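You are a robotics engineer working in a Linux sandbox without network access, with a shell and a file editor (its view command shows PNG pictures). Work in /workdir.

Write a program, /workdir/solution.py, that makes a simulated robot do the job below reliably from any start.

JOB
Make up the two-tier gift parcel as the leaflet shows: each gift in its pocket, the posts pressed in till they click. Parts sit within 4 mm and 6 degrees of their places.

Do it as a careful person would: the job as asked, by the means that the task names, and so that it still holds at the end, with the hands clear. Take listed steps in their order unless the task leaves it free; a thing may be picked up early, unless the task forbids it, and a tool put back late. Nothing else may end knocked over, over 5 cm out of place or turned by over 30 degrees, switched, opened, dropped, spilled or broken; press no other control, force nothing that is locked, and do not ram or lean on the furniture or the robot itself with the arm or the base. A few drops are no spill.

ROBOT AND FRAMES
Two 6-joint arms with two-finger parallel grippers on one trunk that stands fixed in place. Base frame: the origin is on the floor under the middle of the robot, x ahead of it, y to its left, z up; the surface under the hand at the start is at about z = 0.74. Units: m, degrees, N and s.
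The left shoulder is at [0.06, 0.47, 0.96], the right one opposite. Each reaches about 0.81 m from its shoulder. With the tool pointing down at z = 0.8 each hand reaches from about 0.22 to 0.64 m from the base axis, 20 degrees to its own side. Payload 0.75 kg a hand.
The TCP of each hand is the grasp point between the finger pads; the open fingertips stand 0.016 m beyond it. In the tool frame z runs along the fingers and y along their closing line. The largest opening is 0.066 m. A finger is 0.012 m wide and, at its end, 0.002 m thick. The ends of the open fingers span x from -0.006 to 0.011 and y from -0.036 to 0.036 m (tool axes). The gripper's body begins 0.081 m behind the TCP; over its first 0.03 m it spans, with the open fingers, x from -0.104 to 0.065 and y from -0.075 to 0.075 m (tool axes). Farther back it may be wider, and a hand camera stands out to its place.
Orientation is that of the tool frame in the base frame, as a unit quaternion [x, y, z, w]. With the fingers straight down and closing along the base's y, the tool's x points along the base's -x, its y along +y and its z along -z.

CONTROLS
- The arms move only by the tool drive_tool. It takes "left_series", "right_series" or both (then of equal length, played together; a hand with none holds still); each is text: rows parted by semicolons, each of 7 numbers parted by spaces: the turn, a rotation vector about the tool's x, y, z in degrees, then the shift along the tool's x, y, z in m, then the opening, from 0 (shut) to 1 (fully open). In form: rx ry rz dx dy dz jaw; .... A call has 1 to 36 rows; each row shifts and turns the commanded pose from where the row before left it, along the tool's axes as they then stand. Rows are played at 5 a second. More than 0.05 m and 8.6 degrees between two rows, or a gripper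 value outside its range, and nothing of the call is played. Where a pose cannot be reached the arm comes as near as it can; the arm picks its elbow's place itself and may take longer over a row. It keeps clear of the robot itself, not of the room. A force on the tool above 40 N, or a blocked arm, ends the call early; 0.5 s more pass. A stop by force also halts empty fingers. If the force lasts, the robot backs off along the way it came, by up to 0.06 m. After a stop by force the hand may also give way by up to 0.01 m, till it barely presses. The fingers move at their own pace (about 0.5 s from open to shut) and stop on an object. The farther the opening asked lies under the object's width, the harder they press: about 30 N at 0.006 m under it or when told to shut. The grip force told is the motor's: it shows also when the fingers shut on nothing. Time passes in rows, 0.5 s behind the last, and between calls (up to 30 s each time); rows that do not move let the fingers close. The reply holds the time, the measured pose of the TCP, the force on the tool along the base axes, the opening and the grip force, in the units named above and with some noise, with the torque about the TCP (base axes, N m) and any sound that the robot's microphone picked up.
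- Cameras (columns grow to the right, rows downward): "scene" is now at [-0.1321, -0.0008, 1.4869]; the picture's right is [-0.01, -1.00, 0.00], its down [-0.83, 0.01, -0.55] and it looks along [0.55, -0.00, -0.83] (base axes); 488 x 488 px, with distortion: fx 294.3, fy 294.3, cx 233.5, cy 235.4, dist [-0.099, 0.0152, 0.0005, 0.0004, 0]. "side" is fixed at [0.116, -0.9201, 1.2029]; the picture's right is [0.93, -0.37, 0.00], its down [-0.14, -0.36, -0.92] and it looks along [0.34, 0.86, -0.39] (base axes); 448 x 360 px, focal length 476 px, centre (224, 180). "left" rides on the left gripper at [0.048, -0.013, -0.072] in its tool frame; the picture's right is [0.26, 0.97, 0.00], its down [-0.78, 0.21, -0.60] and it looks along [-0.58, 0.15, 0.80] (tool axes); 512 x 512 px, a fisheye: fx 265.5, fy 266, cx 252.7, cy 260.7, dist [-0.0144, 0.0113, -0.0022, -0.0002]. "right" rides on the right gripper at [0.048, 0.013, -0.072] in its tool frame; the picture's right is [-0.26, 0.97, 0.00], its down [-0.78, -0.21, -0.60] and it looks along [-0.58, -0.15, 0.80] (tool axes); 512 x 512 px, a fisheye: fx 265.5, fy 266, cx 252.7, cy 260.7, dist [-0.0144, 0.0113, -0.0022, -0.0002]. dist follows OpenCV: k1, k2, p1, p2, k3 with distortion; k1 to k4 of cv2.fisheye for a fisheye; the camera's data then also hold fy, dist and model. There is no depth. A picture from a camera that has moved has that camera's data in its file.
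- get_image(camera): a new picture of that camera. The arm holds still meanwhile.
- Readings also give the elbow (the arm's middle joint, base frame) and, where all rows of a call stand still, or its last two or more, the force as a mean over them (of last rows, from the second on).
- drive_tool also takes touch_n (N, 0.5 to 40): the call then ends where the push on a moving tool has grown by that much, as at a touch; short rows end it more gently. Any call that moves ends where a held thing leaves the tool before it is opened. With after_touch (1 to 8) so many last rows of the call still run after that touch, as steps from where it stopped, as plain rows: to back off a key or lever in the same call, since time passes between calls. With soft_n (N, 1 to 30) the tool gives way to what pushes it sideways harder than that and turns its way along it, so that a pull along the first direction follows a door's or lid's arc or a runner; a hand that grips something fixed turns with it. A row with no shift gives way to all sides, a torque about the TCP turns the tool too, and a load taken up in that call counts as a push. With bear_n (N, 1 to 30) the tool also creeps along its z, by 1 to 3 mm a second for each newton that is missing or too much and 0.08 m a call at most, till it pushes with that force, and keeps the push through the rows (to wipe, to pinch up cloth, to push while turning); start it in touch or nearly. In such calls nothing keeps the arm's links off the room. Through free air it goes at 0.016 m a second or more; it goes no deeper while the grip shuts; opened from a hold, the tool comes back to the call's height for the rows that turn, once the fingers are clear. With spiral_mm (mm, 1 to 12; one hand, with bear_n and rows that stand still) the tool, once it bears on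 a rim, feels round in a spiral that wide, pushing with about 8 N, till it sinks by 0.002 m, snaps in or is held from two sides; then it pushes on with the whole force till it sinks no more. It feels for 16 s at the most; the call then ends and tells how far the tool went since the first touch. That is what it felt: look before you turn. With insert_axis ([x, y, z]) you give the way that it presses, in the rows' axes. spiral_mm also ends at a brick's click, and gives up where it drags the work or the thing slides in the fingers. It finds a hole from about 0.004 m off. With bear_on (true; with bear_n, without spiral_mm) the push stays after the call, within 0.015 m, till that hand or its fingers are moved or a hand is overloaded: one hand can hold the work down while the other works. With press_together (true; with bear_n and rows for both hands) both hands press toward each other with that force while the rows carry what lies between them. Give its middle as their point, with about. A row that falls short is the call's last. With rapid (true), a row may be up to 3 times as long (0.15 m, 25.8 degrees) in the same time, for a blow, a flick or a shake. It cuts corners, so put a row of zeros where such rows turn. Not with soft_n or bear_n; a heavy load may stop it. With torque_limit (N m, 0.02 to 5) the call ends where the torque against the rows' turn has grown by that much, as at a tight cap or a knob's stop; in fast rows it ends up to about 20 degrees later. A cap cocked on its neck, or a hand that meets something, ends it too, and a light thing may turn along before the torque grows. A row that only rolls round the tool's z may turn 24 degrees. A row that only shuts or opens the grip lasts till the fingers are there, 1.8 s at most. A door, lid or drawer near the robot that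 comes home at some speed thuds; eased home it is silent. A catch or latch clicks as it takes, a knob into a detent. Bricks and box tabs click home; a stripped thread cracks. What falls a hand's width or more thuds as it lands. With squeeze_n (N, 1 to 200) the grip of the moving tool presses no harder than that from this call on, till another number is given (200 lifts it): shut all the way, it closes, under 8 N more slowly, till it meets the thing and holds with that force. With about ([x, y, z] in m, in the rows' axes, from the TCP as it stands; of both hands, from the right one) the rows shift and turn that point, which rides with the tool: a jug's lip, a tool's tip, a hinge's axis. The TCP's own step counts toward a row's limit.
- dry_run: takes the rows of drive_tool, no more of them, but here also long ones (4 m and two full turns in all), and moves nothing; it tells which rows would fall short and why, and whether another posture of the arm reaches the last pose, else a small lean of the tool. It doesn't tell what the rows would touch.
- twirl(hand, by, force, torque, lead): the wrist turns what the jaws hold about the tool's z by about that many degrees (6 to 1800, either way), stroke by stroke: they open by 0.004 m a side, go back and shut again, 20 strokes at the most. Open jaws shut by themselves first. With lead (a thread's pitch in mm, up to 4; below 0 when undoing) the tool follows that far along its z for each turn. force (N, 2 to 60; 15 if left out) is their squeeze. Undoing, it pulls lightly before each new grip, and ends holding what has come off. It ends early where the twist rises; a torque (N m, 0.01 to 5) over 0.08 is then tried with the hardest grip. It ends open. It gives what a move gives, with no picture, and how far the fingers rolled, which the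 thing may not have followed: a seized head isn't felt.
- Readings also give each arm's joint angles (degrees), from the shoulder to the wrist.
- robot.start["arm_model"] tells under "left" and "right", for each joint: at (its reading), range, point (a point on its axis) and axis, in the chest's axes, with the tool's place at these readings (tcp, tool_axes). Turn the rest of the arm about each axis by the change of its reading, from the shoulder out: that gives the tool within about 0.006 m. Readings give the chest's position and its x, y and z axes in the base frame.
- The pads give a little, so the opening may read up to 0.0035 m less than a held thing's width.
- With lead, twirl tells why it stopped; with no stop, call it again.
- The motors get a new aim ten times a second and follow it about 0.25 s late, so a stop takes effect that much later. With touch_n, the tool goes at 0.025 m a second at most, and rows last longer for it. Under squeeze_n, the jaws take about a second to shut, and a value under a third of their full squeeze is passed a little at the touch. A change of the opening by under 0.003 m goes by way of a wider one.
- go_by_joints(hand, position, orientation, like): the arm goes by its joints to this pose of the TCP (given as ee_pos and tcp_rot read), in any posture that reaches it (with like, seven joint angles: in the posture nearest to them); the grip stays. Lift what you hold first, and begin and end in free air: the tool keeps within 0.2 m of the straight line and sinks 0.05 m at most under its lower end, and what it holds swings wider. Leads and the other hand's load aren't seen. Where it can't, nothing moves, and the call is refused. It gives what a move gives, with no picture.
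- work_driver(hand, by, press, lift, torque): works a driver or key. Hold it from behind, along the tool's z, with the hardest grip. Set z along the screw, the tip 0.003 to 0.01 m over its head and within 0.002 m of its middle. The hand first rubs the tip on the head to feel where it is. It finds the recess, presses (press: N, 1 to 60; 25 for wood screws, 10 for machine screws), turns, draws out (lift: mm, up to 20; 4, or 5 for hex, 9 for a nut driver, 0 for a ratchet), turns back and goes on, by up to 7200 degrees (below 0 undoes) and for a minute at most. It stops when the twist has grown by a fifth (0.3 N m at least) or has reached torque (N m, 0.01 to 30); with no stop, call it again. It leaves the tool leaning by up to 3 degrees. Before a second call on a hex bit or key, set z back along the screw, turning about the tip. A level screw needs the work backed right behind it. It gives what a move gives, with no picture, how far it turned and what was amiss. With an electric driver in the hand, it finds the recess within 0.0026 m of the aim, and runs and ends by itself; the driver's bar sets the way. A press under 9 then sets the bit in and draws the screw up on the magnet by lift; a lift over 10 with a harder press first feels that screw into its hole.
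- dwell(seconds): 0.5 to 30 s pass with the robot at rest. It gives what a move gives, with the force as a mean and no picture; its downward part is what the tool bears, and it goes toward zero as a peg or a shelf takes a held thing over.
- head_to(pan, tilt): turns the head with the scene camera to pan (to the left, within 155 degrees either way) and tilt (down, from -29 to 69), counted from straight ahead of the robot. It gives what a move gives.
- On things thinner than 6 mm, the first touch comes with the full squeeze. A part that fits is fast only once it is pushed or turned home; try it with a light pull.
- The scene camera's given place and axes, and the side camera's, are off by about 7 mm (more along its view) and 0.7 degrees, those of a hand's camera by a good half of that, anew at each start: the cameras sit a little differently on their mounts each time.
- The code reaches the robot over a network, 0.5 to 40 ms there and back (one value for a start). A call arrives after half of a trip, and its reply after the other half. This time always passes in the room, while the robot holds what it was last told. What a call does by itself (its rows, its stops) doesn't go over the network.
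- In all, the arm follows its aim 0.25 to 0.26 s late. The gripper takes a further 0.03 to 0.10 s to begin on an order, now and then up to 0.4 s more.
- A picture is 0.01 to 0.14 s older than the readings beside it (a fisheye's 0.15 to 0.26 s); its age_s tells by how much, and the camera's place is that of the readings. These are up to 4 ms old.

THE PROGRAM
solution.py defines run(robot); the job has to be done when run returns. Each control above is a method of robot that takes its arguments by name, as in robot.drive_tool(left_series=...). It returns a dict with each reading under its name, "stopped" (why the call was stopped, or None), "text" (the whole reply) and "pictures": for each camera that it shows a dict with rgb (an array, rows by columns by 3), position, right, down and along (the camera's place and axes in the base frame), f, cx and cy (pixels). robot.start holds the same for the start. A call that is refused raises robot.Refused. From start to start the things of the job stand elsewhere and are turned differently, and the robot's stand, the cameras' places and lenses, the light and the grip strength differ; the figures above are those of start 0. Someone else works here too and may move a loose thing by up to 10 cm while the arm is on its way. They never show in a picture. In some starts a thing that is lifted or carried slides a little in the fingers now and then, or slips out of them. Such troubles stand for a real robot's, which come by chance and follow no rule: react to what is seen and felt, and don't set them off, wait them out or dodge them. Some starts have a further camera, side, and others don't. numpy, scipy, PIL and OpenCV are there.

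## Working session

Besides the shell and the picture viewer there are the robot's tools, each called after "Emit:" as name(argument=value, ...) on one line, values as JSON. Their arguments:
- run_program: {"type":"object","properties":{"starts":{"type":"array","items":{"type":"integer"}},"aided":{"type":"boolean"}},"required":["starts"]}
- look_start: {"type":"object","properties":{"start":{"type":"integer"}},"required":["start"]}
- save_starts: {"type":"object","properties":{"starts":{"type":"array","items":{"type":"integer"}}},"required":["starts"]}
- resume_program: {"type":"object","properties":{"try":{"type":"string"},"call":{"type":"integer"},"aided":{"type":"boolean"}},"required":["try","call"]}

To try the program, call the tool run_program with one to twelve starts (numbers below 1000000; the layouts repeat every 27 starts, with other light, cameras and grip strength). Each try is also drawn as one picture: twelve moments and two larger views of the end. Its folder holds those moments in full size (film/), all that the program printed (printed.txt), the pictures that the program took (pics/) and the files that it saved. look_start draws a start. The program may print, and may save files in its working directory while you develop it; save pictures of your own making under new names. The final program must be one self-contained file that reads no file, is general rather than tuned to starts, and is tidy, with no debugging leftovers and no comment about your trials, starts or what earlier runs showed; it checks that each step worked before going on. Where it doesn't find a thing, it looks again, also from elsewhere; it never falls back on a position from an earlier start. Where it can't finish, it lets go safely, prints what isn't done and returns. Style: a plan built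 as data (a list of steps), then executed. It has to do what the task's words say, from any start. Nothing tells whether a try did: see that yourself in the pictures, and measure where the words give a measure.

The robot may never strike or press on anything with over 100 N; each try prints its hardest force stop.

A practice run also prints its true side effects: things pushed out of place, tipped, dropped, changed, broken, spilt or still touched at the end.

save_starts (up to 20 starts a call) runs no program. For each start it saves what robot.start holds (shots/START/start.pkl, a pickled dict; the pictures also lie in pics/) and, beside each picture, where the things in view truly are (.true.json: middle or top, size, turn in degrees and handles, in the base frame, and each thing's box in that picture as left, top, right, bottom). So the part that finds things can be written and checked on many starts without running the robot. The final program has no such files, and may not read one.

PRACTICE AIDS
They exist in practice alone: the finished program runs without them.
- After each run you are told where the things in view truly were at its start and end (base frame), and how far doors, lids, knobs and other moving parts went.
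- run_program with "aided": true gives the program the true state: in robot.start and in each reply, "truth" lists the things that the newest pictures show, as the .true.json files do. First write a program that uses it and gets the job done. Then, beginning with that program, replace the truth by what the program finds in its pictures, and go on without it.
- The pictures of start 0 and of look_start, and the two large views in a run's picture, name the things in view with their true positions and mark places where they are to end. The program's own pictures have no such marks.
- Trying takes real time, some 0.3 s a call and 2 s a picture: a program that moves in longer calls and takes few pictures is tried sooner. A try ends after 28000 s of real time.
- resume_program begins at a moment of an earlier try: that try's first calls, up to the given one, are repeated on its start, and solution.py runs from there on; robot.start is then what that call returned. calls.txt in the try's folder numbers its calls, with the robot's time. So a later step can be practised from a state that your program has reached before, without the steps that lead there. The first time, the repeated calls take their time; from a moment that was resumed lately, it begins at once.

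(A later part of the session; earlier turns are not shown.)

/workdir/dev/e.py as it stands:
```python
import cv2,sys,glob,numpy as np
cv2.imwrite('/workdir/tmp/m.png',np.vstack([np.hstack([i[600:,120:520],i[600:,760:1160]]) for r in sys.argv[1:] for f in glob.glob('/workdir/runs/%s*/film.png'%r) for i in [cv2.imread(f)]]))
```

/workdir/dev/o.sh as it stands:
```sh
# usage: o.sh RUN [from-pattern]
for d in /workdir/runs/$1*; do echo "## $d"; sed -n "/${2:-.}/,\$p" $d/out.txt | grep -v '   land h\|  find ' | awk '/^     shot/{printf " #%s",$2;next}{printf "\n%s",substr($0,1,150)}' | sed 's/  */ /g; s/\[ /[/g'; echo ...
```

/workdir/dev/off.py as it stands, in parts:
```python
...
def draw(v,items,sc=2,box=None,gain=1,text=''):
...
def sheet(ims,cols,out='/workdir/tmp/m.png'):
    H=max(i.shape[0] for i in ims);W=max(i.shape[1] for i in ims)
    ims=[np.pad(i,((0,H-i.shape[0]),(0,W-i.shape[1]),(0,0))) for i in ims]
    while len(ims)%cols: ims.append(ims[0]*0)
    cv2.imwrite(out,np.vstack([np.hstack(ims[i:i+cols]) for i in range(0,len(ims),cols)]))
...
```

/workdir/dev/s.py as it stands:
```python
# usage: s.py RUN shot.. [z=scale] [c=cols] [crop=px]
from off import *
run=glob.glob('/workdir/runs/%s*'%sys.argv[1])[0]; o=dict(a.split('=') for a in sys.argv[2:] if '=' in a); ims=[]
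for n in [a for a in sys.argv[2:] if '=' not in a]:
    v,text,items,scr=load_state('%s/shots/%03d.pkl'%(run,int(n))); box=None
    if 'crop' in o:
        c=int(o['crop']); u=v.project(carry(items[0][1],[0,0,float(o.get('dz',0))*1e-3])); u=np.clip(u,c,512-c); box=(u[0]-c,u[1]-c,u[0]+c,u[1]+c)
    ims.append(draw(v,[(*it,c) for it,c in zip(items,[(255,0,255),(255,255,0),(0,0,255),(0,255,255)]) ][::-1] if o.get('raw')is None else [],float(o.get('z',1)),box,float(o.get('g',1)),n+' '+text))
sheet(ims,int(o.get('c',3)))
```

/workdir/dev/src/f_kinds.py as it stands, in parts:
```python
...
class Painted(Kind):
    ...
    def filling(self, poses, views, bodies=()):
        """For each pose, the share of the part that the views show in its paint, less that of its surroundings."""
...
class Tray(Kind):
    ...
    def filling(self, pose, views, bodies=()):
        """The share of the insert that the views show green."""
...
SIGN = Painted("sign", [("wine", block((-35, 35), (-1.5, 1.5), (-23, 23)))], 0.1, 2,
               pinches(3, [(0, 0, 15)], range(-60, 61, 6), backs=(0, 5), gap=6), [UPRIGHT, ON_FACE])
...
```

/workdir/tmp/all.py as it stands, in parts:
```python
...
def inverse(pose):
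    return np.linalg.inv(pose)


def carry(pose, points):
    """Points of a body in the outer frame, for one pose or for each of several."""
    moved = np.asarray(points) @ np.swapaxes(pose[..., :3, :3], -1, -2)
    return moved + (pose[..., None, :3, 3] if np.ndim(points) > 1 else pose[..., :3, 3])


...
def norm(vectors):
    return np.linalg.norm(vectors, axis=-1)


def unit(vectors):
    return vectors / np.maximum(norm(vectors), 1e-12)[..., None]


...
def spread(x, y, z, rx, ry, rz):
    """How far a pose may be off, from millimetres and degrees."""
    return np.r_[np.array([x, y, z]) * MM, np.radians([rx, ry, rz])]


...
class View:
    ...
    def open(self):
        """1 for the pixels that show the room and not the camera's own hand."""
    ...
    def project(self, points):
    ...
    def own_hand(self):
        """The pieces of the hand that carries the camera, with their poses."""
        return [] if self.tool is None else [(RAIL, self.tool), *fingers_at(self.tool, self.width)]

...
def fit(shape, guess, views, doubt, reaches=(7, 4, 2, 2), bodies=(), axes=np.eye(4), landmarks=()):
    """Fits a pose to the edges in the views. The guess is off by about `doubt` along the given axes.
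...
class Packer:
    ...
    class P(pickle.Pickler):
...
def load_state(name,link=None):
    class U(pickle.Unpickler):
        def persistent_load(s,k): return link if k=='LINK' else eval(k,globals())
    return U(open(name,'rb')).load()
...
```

```bash
cd /workdir/dev; cat > q.py <<'E'
# compact digest of runs
import sys,glob,re
for r in sys.argv[1:]:
  for d in sorted(glob.glob('/workdir/runs/%s*'%r)):
    L=open(d+'/out.txt').read().splitlines(); o=['##',d.split('/')[-1]]; pk=0; cp=''
    for i,l in enumerate(L):
        s=re.sub(r'\s+',' ',l).replace('[ ','[').strip(); w=s.split(); sh='#'+L[i+1].split()[1] if i+1<len(L) and L[i+1].startswith('     shot') else ''
        if not w: continue
        m=re.search(r' (-?\d\.\d\d) \[(.*?)\]',s); sure=float(m[1]) if m else 1; e=[abs(float(x)) for x in m[2].split()] if m else [0]
        if w[0]=='==': cp=w[2]; last=s
        elif w[0] in('FILL','ASIDE','SITE'): o.append('|%s%s%s:%s[%s]'%(cp,{'F':'','A':'-','S':'SITE'}[w[0][0]],w[1][:3],'L' if ' left ' in s else 'R',','.join(re.findall(r'tilt (\d+)',s))))
        elif w[0]=='peck': pk+=1
        elif w[0]=='LANDED': o.append('p'*pk+re.search(r'short (\S+)',s)[1]); pk=0
        elif w[0]=='heard:': o.append('*' if w[1]=='snap' else s)
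        elif w[0]=='press': o.append('+')
        elif w[0] in('refit','sits','in'):
            if ('loose' in s and max(e)>3) or (sure<.2 and 'tray 1' not in s): o.append('\n   <%s %s>'%(s.replace(' unsettled','').replace(' carton',''),sh))
        elif w[0]=='at':
            if max(abs(float(x)) for x in re.search(r'\[(.*?)\]',s)[1].split())>3.3 or float(w[-1])>6: o.append('<%s>'%s)
        elif w[0]=='find':
            if w[-1]=='+' and (sure<.4 or int(w[-2])>3): o.append('(%s %.2f l%s)'%(w[1],sure,w[-2]))
        elif w[0]=='calibrated': o.append(' '.join(w[1:4]))
        elif w[0] not in('land','shot','closed','lifted','carried','set'): o.append('\n  !! '+s[:170]+'\n')
    print(*o,last[3:])
E
python3 q.py 034; python3 e.py 034
```

```text
## 034_start14 18 rms 0.76 (date 0.72 l9) |71SITElar:L[18,18] |71-dat:L[3,6] |71SITElar:L[18,18] |71-hon:L[0,0] |71SITElar:L[18,18] |135dat:L[30,30] 0.4 |164cof:L[12,12] -0.6 |188tea:L[29,30] |188tea:L[0,0] -0.7 |233hon:L[18,18] 0.7 |257jam:L[9,6] 0.4 |288hon:L[3,0] 0.5 |320jam:L[18,18] 0.3 |349pos:R[36,36] * 1.3 |383pos:R[36,36] * 1.9 |419pos:R[1,0] * 1.7 |458pos:R[1,0] * 1.2 |504sma:R[0,0] 
   <refit large tray 3 0.00 [-0.1 0. 0.2 0. 0.1 -0.2] #102> 
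  !! TRAY UNSEEN
 -0.2 |540blu:L[36,36] 
   <in hand 1 0.00 [-0.8 0.1 -0.3 0. 0.3 0. ] w 27.1 #109> 1.4 |574pin:L[24,24] 
   <in hand 1 0.00 [-0.4 0.1 0.1 0. 0.2 0. ] w 26.8 #118> ppp-0.3 |614ora:L[18,18] 
  !! ASTRAY [0. 1.1 -2.1 -0.1 1.4 -0.2]
 -0.1 |645pin:L[25,24] 0.4 |672blu:L[1,0] 0.0 |705sig:R[2,0] 1.6 |736arc:R[12,12] pp0.7 CP 785 end t 1263.0 cpu 88 19:53:16
## 034_start7 18 rms 0.87 (honey 0.55 l14) |71SITElar:R[12,12] |94tea:L[36,36] 0.2 |124cof:L[18,18] -0.5 |149dat:L[0,0] -0.4 |176jam:L[12,12] 0.5 |204hon:L[2,0] 0.5 |237jam:L[0,0] 0.7 |264hon:L[8,6] 1.8 |294pos:R[30,30] * 1.0 |328pos:R[24,24] p1.4 * + |363pos:R[1,0] * -0.6 |391pos:R[0,0] * 1.4 |435sma:R[0,0] 1.0 |476blu:L[42,42] 0.4 |504pin:L[36,36] 0.7 |532ora:L[30,30] 0.5 |562pin:L[18,18] -1.0 |590blu:L[24,24] -0.2 |615sig:R[18,18] 
  !! ASTRAY [0. -1. 2.2 -0.1 -1.2 0.3]
 0.9 |648arc:R[17,18] 2.0 
   <sits arch 1 0.47 [-0.8 5.5 3.5 -5.9 7.7 -1. ] loose #135> 
  !! Could not set the arch in its holes: the arch does not sit in its place.
 
   <refit large tray 6 0.00 [0.7 -0. -0.3 0. 0. -0. ] #139> 
  !! Could not find the parts: the large tray is not in sight.
 
   <refit large tray 6 0.00 [0.7 -0. -0.3 0. -0. -0. ] #141> 
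  !! Could not find the parts: the large tray is not in sight.
 
   <refit small tray 4 0.14 [0.5 0.7 0.6 0. -0.1 -0. ] #145> 
  !! Could not find the parts: the large tray is not in sight.
 
   <refit large tray 6 0.00 [-0.1 0. -0.6 -0. 0.1 -0. ] #147> 
  !! Could not find the parts: the large tray is not in sight.
 
   <refit large tray 5 0.00 [0.1 -0.2 -0.5 -0. 0.1 0. ] #149> 
  !! Could not find the parts: the large tray is not in sight.
 
   <refit small tray 5 0.14 [-0.1 0.5 0.2 0. 0. -0. ] #153> 
  !! Could not find the parts: the large tray is not in sight.
 CP 896 end t 1560.2 cpu 119 19:56:26
```

View /workdir/tmp/m.png

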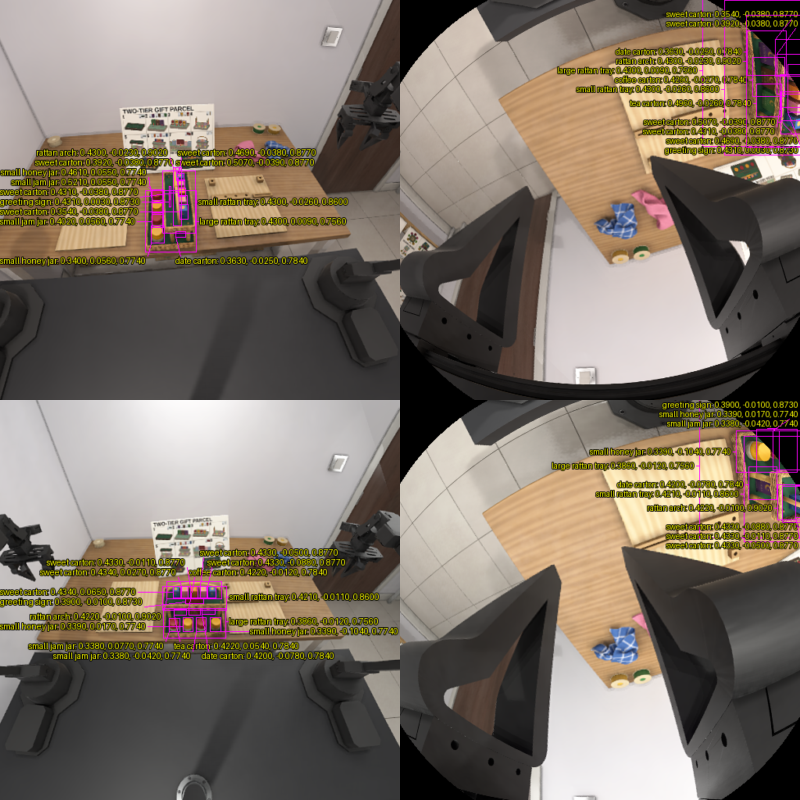

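```bash
cd /workdir/dev; ls ../runs/034_start7 ../runs/034_start7/film; ls ../runs/034_start7/pics | tail -4; sh o.sh 034_start7 'CP 648 arch' | head -20; sh o.sh 034_start14 'CP 736 arch'; grep -h 'sits' ../runs/034_start14/out.txt | sed -n '12,22p'; sh o.sh 034_start14 'CP 574' | head -12
```

```text
../runs/034_start7:
calls.txt
cp
cp_t
film
film.png
out.txt
pics
printed.txt
shots
solution.py
survey_71.pkl
survey_718.pkl
survey_752.pkl
survey_786.pkl
survey_820.pkl
survey_854.pkl
survey_888.pkl

../runs/034_start7/film:
00_0s.png
01_57s.png
02_108s.png
03_212s.png
04_326s.png
05_451s.png
06_697s.png
07_917s.png
08_1130s.png
09_1312s.png
10_1398s.png
11_1560s.png
944_right.json
944_right.png
948_scene.json
948_scene.png
## /workdir/runs/034_start7

== CP 648 arch t 1020.5 cpu 74 19:50:22
 FILL arch right cost 3.4 w13 (608 -294 l1 y90) tilt 17 (435 -20 l0 y-0) tilt 18 
 refit arch 1 0.54 [1. -0.1 -0. 0.4 0.3 0.2] #127
 at grasp [0.1 -1.1 -0.9 -0.3 0.1 0. ] F 2.3
 closed 11.7 of 13.0 [0.1 -1.1 -1.1 -0.2 0. 0.1]
 in hand 1 0.40 [0.3 0.3 -0.2 0. 0.5 0. ] w 11.7 #128
 refit small tray 1 0.00 [-0.3 0.1 -0.1 -0. 0. 0. ] unsettled #129
 refit small tray 3 0.35 [0.1 -1.4 -0.4 -0. 0. 0.2] unsettled #130 #131
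 in hand 3 0.48 [0.4 0.2 -0.8 0.1 -1. 0. ] w 11.6 75 142 [0.2 -0.2 0.6] [0.4 -0.4 0.7] [-1.3 -0.7 -1.1] #132 #133 #134
 LANDED arch short 2.0 [-0. 1.2 2. -0.4 -0.2 0.4]
 sits arch 1 0.47 [-0.8 5.5 3.5 -5.9 7.7 -1. ] loose #135
 refit small tray 4 0.26 [0.4 -0.2 0.1 -0. -0. -0.1] unsettled #136 #137
 sits arch 4 0.63 [-0. 5.2 -0.2 -2. 0.2 0.2] #138
Could not set the arch in its holes: the arch does not sit in its place.
== CP 692 find the parts t 1116.2 cpu 79 19:51:29
 refit large tray 6 0.00 [0.7 -0. -0.3 0. 0. -0. ] #139 #140
Could not find the parts: the large tray is not in sight.
== CP 726 find the parts t 1185.1 cpu 84 19:52:17
## /workdir/runs/034_start14

== CP 736 arch t 1169.0 cpu 83 19:52:02
 FILL arch right cost 3.3 w13 (589 -297 l1 y91) tilt 12 (419 -9 l0 y90) tilt 12 
 refit arch 1 0.53 [-0.1 -1.6 0.2 0.3 0.6 0.3] #147
 at grasp [-0.3 0.3 -0.3 0.2 -0.3 0.1] F 2.7
 closed 11.9 of 13.0 [-1.1 -0.1 -0.9 0.1 -0. 0. ]
 in hand 1 0.36 [0.1 0.4 -0.5 0. 0.5 0. ] w 11.9 #148
 refit small tray 1 0.00 [0.8 0. 0.1 -0. -0. 0.1] unsettled #149
 refit small tray 3 0.50 [1.1 0. 0.1 -0. -0. 0.1] unsettled #150 #151
 in hand 3 0.60 [-0.7 -0.1 0.9 0.7 -1.2 -0.6] w 11.9 75 135 [0.2 -0.1 0.1] [0.1 -0.2 0.5] [-0.3 -0.9 -1.2] #152 #153 #154
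 peck h-0.3 [1.1 0.9] 0.0
 peck h-1.3 [0.5 1.4] 0.3
 LANDED arch short 0.7 [0.8 0.3 0.7 0.6 -0.4 0.3]
 sits arch 1 0.45 [-0.2 -0. 0.1 -0.2 -0.2 -0.4] #155
== CP 773 check the upper tier t 1219.5 cpu 85 19:52:52
 refit small tray 4 0.46 [-2.1 -0.3 0.3 0. 0. -0.2] unsettled #156 #157
 sits sign 4 0.58 [-1.2 0. -0.9 0. -0.7 0.1] #158
 sits blue sweet carton 2 0.70 [2. -0.2 -0.5 -0. 0.1 0.1] #159
 sits pink sweet carton 2 0.59 [-0. -0.8 -0.5 -0. 0. -0.2] #160
 sits pink sweet carton 3 0.82 [1.8 -0.4 -0.4 0.1 0.3 0.3] #161
 sits blue sweet carton 2 0.52 [-0.1 -0.9 0.1 0.1 0.1 0.1] #162
 sits arch 3 0.50 [2.1 0.3 -0.2 0.1 0.1 0. ] #163
 sits orange sweet carton 4 0.69 [1.3 -0.3 -0.5 -0. 0.1 0. ] #164
== CP 783 take the hands away t 1254.0 cpu 88 19:53:12
== CP 785 end t 1263.0 cpu 88 19:53:16
  sits tea carton 2 0.49 [ 0.9  1.1 -0.8 -0.2  0.3  0.1] 
  sits date carton 3 0.88 [-0.8  0.6 -0.7 -0.1  0.2  0. ] 
  sits jam jar 3 0.54 [ 0.  -0.2 -0.8  0.1  0.1 -0.1] 
  sits post 3 0.67 [ 0.2  1.  -0.2 -0.3  0.2 -0.1] 
  sits post 3 0.77 [ 0.5 -0.4  0.3  0.2  0.2  0.2] 
  sits post 2 0.62 [-0.   0.1 -0.1 -0.1  0.1 -0.1] 
  sits post 1 0.57 [-0.1  1.7 -0.   0.1 -0.1  0.1] 
  sits honey jar 3 0.61 [ 0.6 -0.1 -1.1  0.1  0.2 -0.1] 
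  sits jam jar 4 0.49 [-0.3  0.5 -0.6 -0.1 -0.  -0.1] 
  sits honey jar 4 0.58 [ 0.8 -1.6 -0.8  0.2  0.  -0.1] 
  sits coffee carton 3 0.82 [ 1.3  0.6 -0.6 -0.2  0.4 -0.1] 
## /workdir/runs/034_start14

== CP 574 pink sweet carton t 936.8 cpu 77 19:49:12
 FILL pink sweet carton left cost 4.1 w28 (359 354 l0 y43) tilt 24 (430 -48 l0 y-180) tilt 24 
 refit pink sweet carton 1 0.70 [-0.3 -0.5 1.2 0.2 -0.4 -0.2] #117
 at grasp [0.9 -0.8 0.3 0.2 0. 0.2] F 1.9
 closed 26.8 of 28.0 [0.9 -1.1 -0.6 0.4 -0.2 0.1]
 in hand 1 0.00 [-0.4 0.1 0.1 0. 0.2 0. ] w 26.8 #118
 refit small tray 1 0.56 [-0.1 -0.8 0.2 0. 0. 0. ] unsettled #119
 refit small tray 3 0.66 [-0.5 0.3 0.2 0.1 0.1 -0.1] unsettled #120 #121
 in hand 3 0.81 [-1.2 -1.1 0.8 0.1 -0.6 -0.1] w 26.8 261 433 [-0.1 -0.4 0.2] [-0.2 -0. -0.1] [2.6 1.1 -1.9] #122 #123 #124
 peck h-1.0 [-0. -0.6] 0.2
```

```bash
cd /workdir/dev; python3 s.py 034_start7 132 135 138 z=0.9; cp ../tmp/m.png ../tmp/m2.png; python3 s.py 034_start14 118 155 163 z=0.9; python3 -c "
import cv2,numpy as np; cv2.imwrite('../tmp/m.png',np.vstack([cv2.imread('../tmp/m2.png'),cv2.imread('../tmp/m.png')]))"
```

```text
(no output)
```

View /workdir/tmp/m.png

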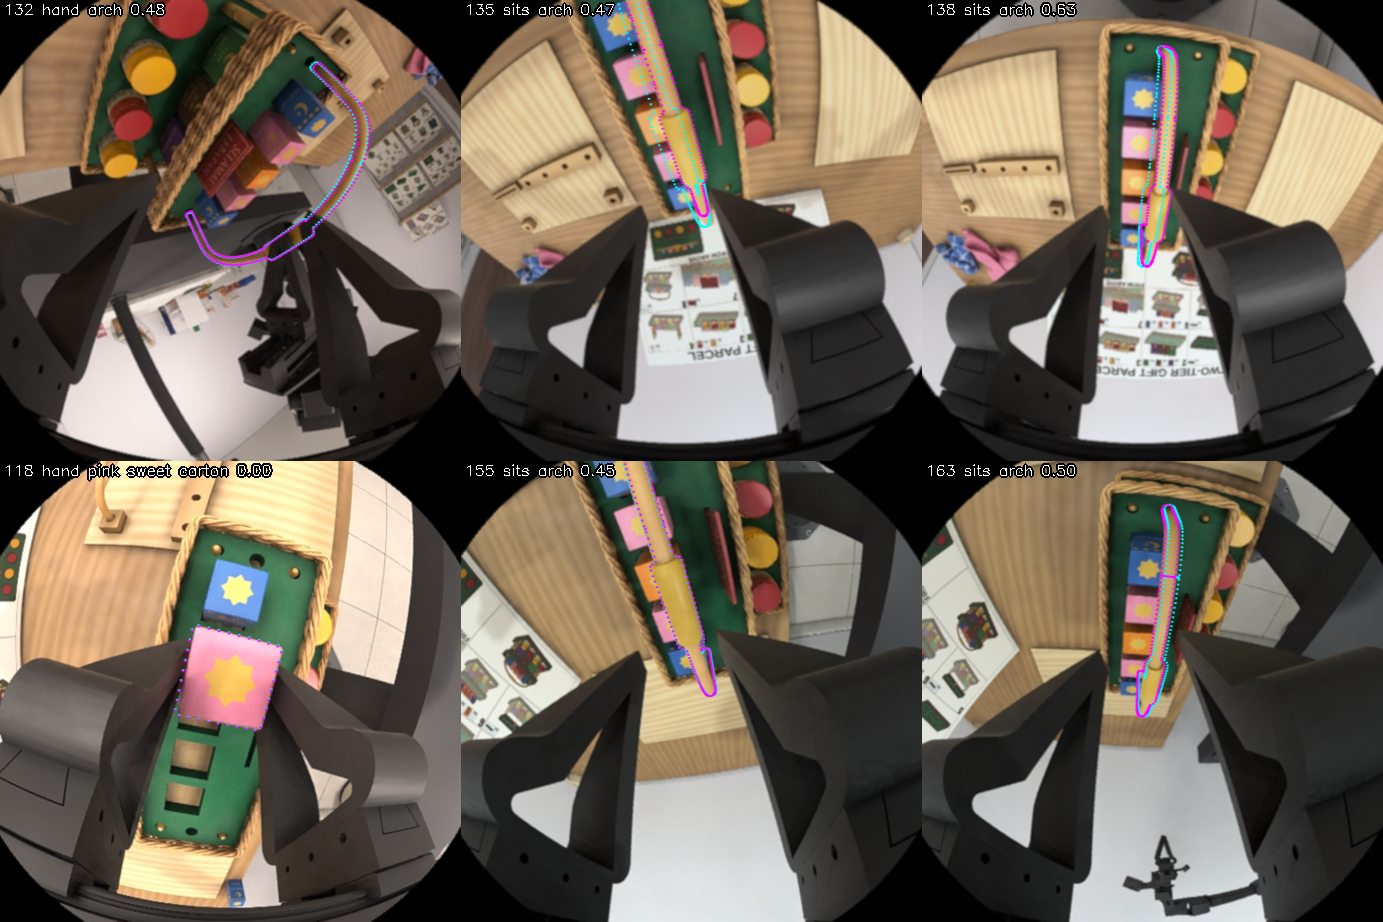

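```bash
cd /workdir/dev; cat > t3.py <<'E'
from off import *
ims=[]
for r in '034_start7','034_start14','033_start10':
  for f in sorted(glob.glob('/workdir/runs/%s/shots/*'%r)):
    v,text,items,scr=load_state(f); k,P=items[0]
    if k is SIGN and 'hand' in text:
        s=unit(carry(inverse(P),v.eye))
        if abs(s[1])>.35:
            u=np.clip(v.project(P[:3,3]),50,460); ims.append(draw(v,[],2.5,(*(u-50),*(u+50)),1.6,r[-2:]+' eye %.2f %.2f'%tuple((v.eye-P[:3,3])[:2])))
    if 'hand' in text and float(text.split()[-1])<.3:
        b=[x for x in scr if norm(x[1][:3,3]-P[:3,3])>.01]
        c=fit(k,P,[v],spread(*[.001]*6),(5,),b); print(r,f[-7:],text,c.matched,c.expected,'%.2f %.2f'%(k.filling(P,[v],b),k.filling(P,[v],b+v.own_hand())))
sheet(ims,5)
E
python3 t3.py
```

```text
034_start14 109.pkl hand blue sweet carton 0.00 11 22 0.96 0.96
034_start14 118.pkl hand pink sweet carton 0.00 11 20 0.95 0.95
```

View /workdir/tmp/m.png

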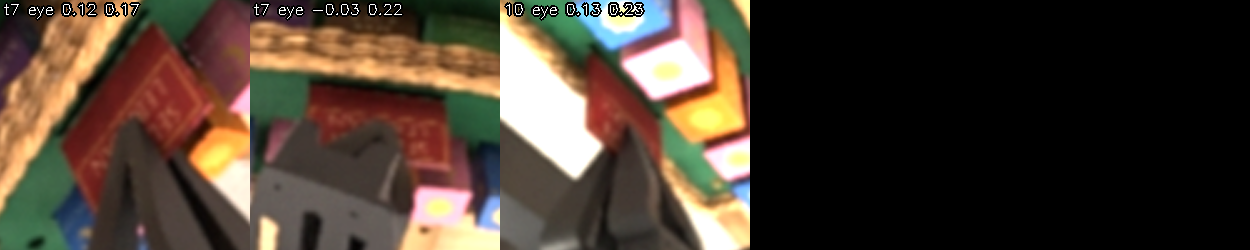

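```bash
cd /workdir/dev; wc -l src/*; cat src/a_head.py src/b_geometry.py src/c_shapes.py
```

```text
    27 src/a_head.py
    95 src/b_geometry.py
   130 src/c_shapes.py
   272 src/d_arm.py
   171 src/e_vision.py
   276 src/f_kinds.py
   237 src/g_finding.py
   210 src/h_world.py
   123 src/i_planning.py
   440 src/j_packer.py
  1981 total
"""Makes up the two-tier gift parcel of the leaflet.

Lengths are in metres and angles in degrees; a pose is a 4 x 4 matrix in the base frame.
"""
import contextlib
import copy
import functools
import itertools
from collections import Counter
from dataclasses import dataclass, replace

import cv2
import numpy as np
from scipy.optimize import least_squares
from scipy.spatial import ConvexHull, cKDTree
from scipy.spatial.transform import Rotation

cv2.setNumThreads(1)

MM = 0.001
TABLE = 0.74


class Trouble(Exception):
    """A step did not work."""


# ---------------------------------------------------------------- geometry

def turn(axis, degrees):
    """Poses turned about axis 'x', 'y' or 'z'."""
    angle = np.radians(degrees)
    i, j = {"x": (1, 2), "y": (2, 0), "z": (0, 1)}[axis]
    pose = np.tile(np.eye(4), np.shape(angle) + (1, 1))
    pose[..., i, i] = pose[..., j, j] = np.cos(angle)
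    pose[..., j, i] = np.sin(angle)
    pose[..., i, j] = -np.sin(angle)
    return pose


def shift(x=0.0, y=0.0, z=0.0):
    place = np.stack(np.broadcast_arrays(x, y, z), axis=-1)
    pose = np.tile(np.eye(4), place.shape[:-1] + (1, 1))
    pose[..., :3, 3] = place
    return pose


def inverse(pose):
    return np.linalg.inv(pose)


def carry(pose, points):
    """Points of a body in the outer frame, for one pose or for each of several."""
    moved = np.asarray(points) @ np.swapaxes(pose[..., :3, :3], -1, -2)
    return moved + (pose[..., None, :3, 3] if np.ndim(points) > 1 else pose[..., :3, 3])


def twist(vector):
    """The pose given by a shift and a rotation vector in radians."""
    pose = np.eye(4)
    pose[:3, :3] = cv2.Rodrigues(np.array(vector[3:], float))[0]
    pose[:3, 3] = vector[:3]
    return pose


def untwist(pose):
    return np.concatenate([pose[..., :3, 3], Rotation.from_matrix(pose[..., :3, :3]).as_rotvec()], axis=-1)


def between(start, goal, count):
    """Poses in even steps from the start to the goal."""
    change = untwist(inverse(start) @ goal)
    return np.array([start @ twist(change * step / count) for step in range(1, count + 1)])


def norm(vectors):
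    return np.linalg.norm(vectors, axis=-1)


def unit(vectors):
    return vectors / np.maximum(norm(vectors), 1e-12)[..., None]


def angle_between(a, b):
    cosine = ((a[..., :3, :3] * b[..., :3, :3]).sum((-1, -2)) - 1) / 2
    return np.degrees(np.arccos(np.clip(cosine, -1, 1)))


def lean(pose):
    """The angle between a pose's z axis and the vertical."""
    return np.degrees(np.arccos(np.clip(pose[..., 2, 2], -1, 1)))


def heading(vector):
    return np.degrees(np.arctan2(vector[..., 1], vector[..., 0]))


def level(pose):
    return shift(*pose[:3, 3]) @ turn("z", heading(pose[:3, 0]))


def grid(*axes):
    return np.stack(np.meshgrid(*axes, indexing="ij"), axis=-1).reshape(-1, len(axes))


def spread(x, y, z, rx, ry, rz):
    """How far a pose may be off, from millimetres and degrees."""
    return np.r_[np.array([x, y, z]) * MM, np.radians([rx, ry, rz])]


def first(pair):
    return pair[0]


def peaks(values, places, count, apart):
    """The places of the highest values, no two of them close together."""
    values, found = values.copy(), []
    while len(found) < count and np.isfinite(values).any():
        found.append(places[values.argmax()])
        values[norm(places - found[-1]) < apart] = -np.inf
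    return found


# ---------------------------------------------------------------- shapes, given in millimetres

def block(xs, ys, zs):
    return grid(xs, ys, zs) * MM


def ring(radius, count):
    angles = (np.arange(count) + 0.5) * 2 * np.pi / count
    return radius * np.c_[np.cos(angles), np.sin(angles), np.zeros(count)]


def drum(radius, low, high, sides=16):
    return np.vstack([ring(radius, sides) + [0, 0, z] for z in (low, high)]) * MM


def pierces(planes, eye, points, margin=0.0, beyond=1.0):
    """Whether the sight lines to the points pass through a convex piece."""
    start = planes[:, :3] @ eye + planes[:, 3] - margin
    slope = (points - eye) @ planes[:, :3].T
    crossing = -start / np.where(abs(slope) < 1e-12, 1e-12, slope)
    enter = np.where(slope < 0, crossing, 0).max(-1)
    leave = np.where(slope < 0, beyond, crossing).min(-1)
    return np.maximum(enter, 0) < np.minimum(leave, beyond)


class Solid:
    """A body made of convex pieces, each given by its corners."""

    def __init__(self, *pieces, pitch=3 * MM):
        self.pieces, self.corners, self.planes, samples = pieces, np.vstack(pieces), [], []
        for index, corners in enumerate(pieces):
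            hull = ConvexHull(corners)
            self.planes.append(np.unique(hull.equations.round(7), axis=0))
            for face, neighbours in enumerate(hull.neighbors):
                for other in neighbours[neighbours > face]:
                    normals = hull.equations[[face, other], :3]
                    if normals[0] @ normals[1] < 0.9999:
                        a, b = corners[np.intersect1d(hull.simplices[face], hull.simplices[other])]
                        count = max(1, round(norm(b - a) / pitch))
                        samples += [np.r_[a + (b - a) * (k + 0.5) / count, unit(b - a), normals.ravel(), index]
                                    for k in range(count)]
        self.points, self.tangents, self.one_side, self.other_side, piece = np.split(np.array(samples), [3, 6, 9, 12], 1)
        self.piece, self.radius = piece[:, 0].astype(int), norm(self.corners).max()

    def distance(self, points):
        """About how far outside the body the points lie."""
        return np.min([(points @ planes[:, :3].T + planes[:, 3]).max(-1) for planes in self.planes], axis=0)

    def surface(self, pitch):
        """Points all over the body's surface."""
        shares = grid(np.linspace(0, 1, 31), np.linspace(0, 1, 31))
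        shares = np.c_[shares, 1 - shares.sum(1)][shares.sum(1) <= 1]
        points = np.vstack([self.corners, self.points, *(shares @ corners[face] for corners in self.pieces
                                                         for face in ConvexHull(corners).simplices)])
        points = points[self.distance(points) > -0.5 * MM]
        return points[np.unique(np.round(points / pitch) @ [1e6, 1e3, 1], return_index=True)[1]]

    def hides(self, eye, points, margin):
        sight = points - eye
        nearest = np.clip(-(sight @ eye) / (norm(sight) ** 2 + 1e-12), 0, 1)
        hidden = norm(eye + nearest[:, None] * sight) < self.radius + 2 * margin
        if hidden.any():
            hidden[hidden] = np.any([pierces(planes, eye, points[hidden], margin) for planes in self.planes], axis=0)
        return hidden

    def outline(self, eye):
        """Points on the silhouette, with tangents, outward directions and the piece of each."""
        sight = eye - self.points
        rim = np.flatnonzero((sight * self.one_side).sum(1) * (sight * self.other_side).sum(1) < 0)
        for index, planes in enumerate(self.planes):
            rim = rim[(self.piece[rim] == index) | ~pierces(planes, eye, self.points[rim], -0.1 * MM, beyond=9.0)]
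        return self.points[rim], self.tangents[rim], (self.one_side + self.other_side)[rim], self.piece[rim]


def hidden(eye, points, bodies):
    """Which of the points lie behind bodies, which are pairs of a solid and its pose."""
    behind = np.zeros(len(points), bool)
    for solid, pose in bodies:
        back = inverse(pose)
        behind[~behind] = solid.hides(carry(back, eye), carry(back, points[~behind]), 2.2 * MM)
    return behind


def finger(side):
    """The tip and the root of a finger of the shut hand."""
    sections = [block(xs, side * np.array(ys), [z]) for xs, ys, z in (
        ((-1.5, 8), (0, 3.1), 15.6), ((-16, 16), (0, 19), -20), ((-30, 30), (0, 29), -47), ((-24, 24), (0, 29), -70))]
    return Solid(np.vstack(sections[:2]), np.vstack(sections[1:]))


FINGERS = {side: finger(side) for side in (-1, 1)}
RAIL = Solid(block((-38, 25), (-78, 78), (-100, -68)), pitch=6 * MM)
HAND_BODY = Solid(*RAIL.pieces, block((-108, -38), (-25, 25), (-135, -85)), block((25, 68), (-34, 34), (-105, -58)),
                  drum(45, -245, -100, 12), pitch=8 * MM)
FINGER_SKIN, BODY_SKIN = FINGERS[1].surface(7 * MM), HAND_BODY.surface(16 * MM)
PAD_MIDDLE = 2.4 * MM


def fingers_at(tool, width):
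    return [(solid, tool @ shift(y=side * width / 2)) for side, solid in FINGERS.items()]


def finger_skin(openings):
    """Points on both fingers, for one opening or for each of several."""
    half = FINGER_SKIN + np.multiply.outer(openings, [[0, 0.5, 0]])
    return np.concatenate([half, half * [1, -1, 1]], axis=-2)


class FingerTips:
    """The edges of the open fingertips as the hand's own camera sees them."""

    EDGES = (((8.0, 3.1, 15.6), (15.1, 18.9, -20), (0, 1, 0.5), 14),
             ((8.0, 0, 15.6), (-1.5, 0, 15.6), (0, 0, 1), 6),
             ((-1.5, 0, 15.6), (-14.7, 3.7, -20), (-1, -1, 0), 14))
    SWELL = 0.001

    def __init__(self, width):
        self.width = width

    def outline(self, eye):
        rows = [np.array([(point + [0, self.width / 2 / MM, 0]) * MM, unit(np.subtract(b, a)), out]) * [1, side, 1]
                for side in (-1, 1) for a, b, out, count in self.EDGES
                for point in np.linspace(a, b, count + 4)[2:-2]]
        return *np.swapaxes(rows, 0, 1), np.zeros(len(rows), int)

    def contrast(self, view, profiles, kinds):
        finger_level = np.percentile(view.rgb[300:400, 60:450].mean(-1), 25)
        return across(profiles).mean(-1), np.clip(profiles[:, 4:].mean(-1) / finger_level - 1.3, 0, 1)
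```

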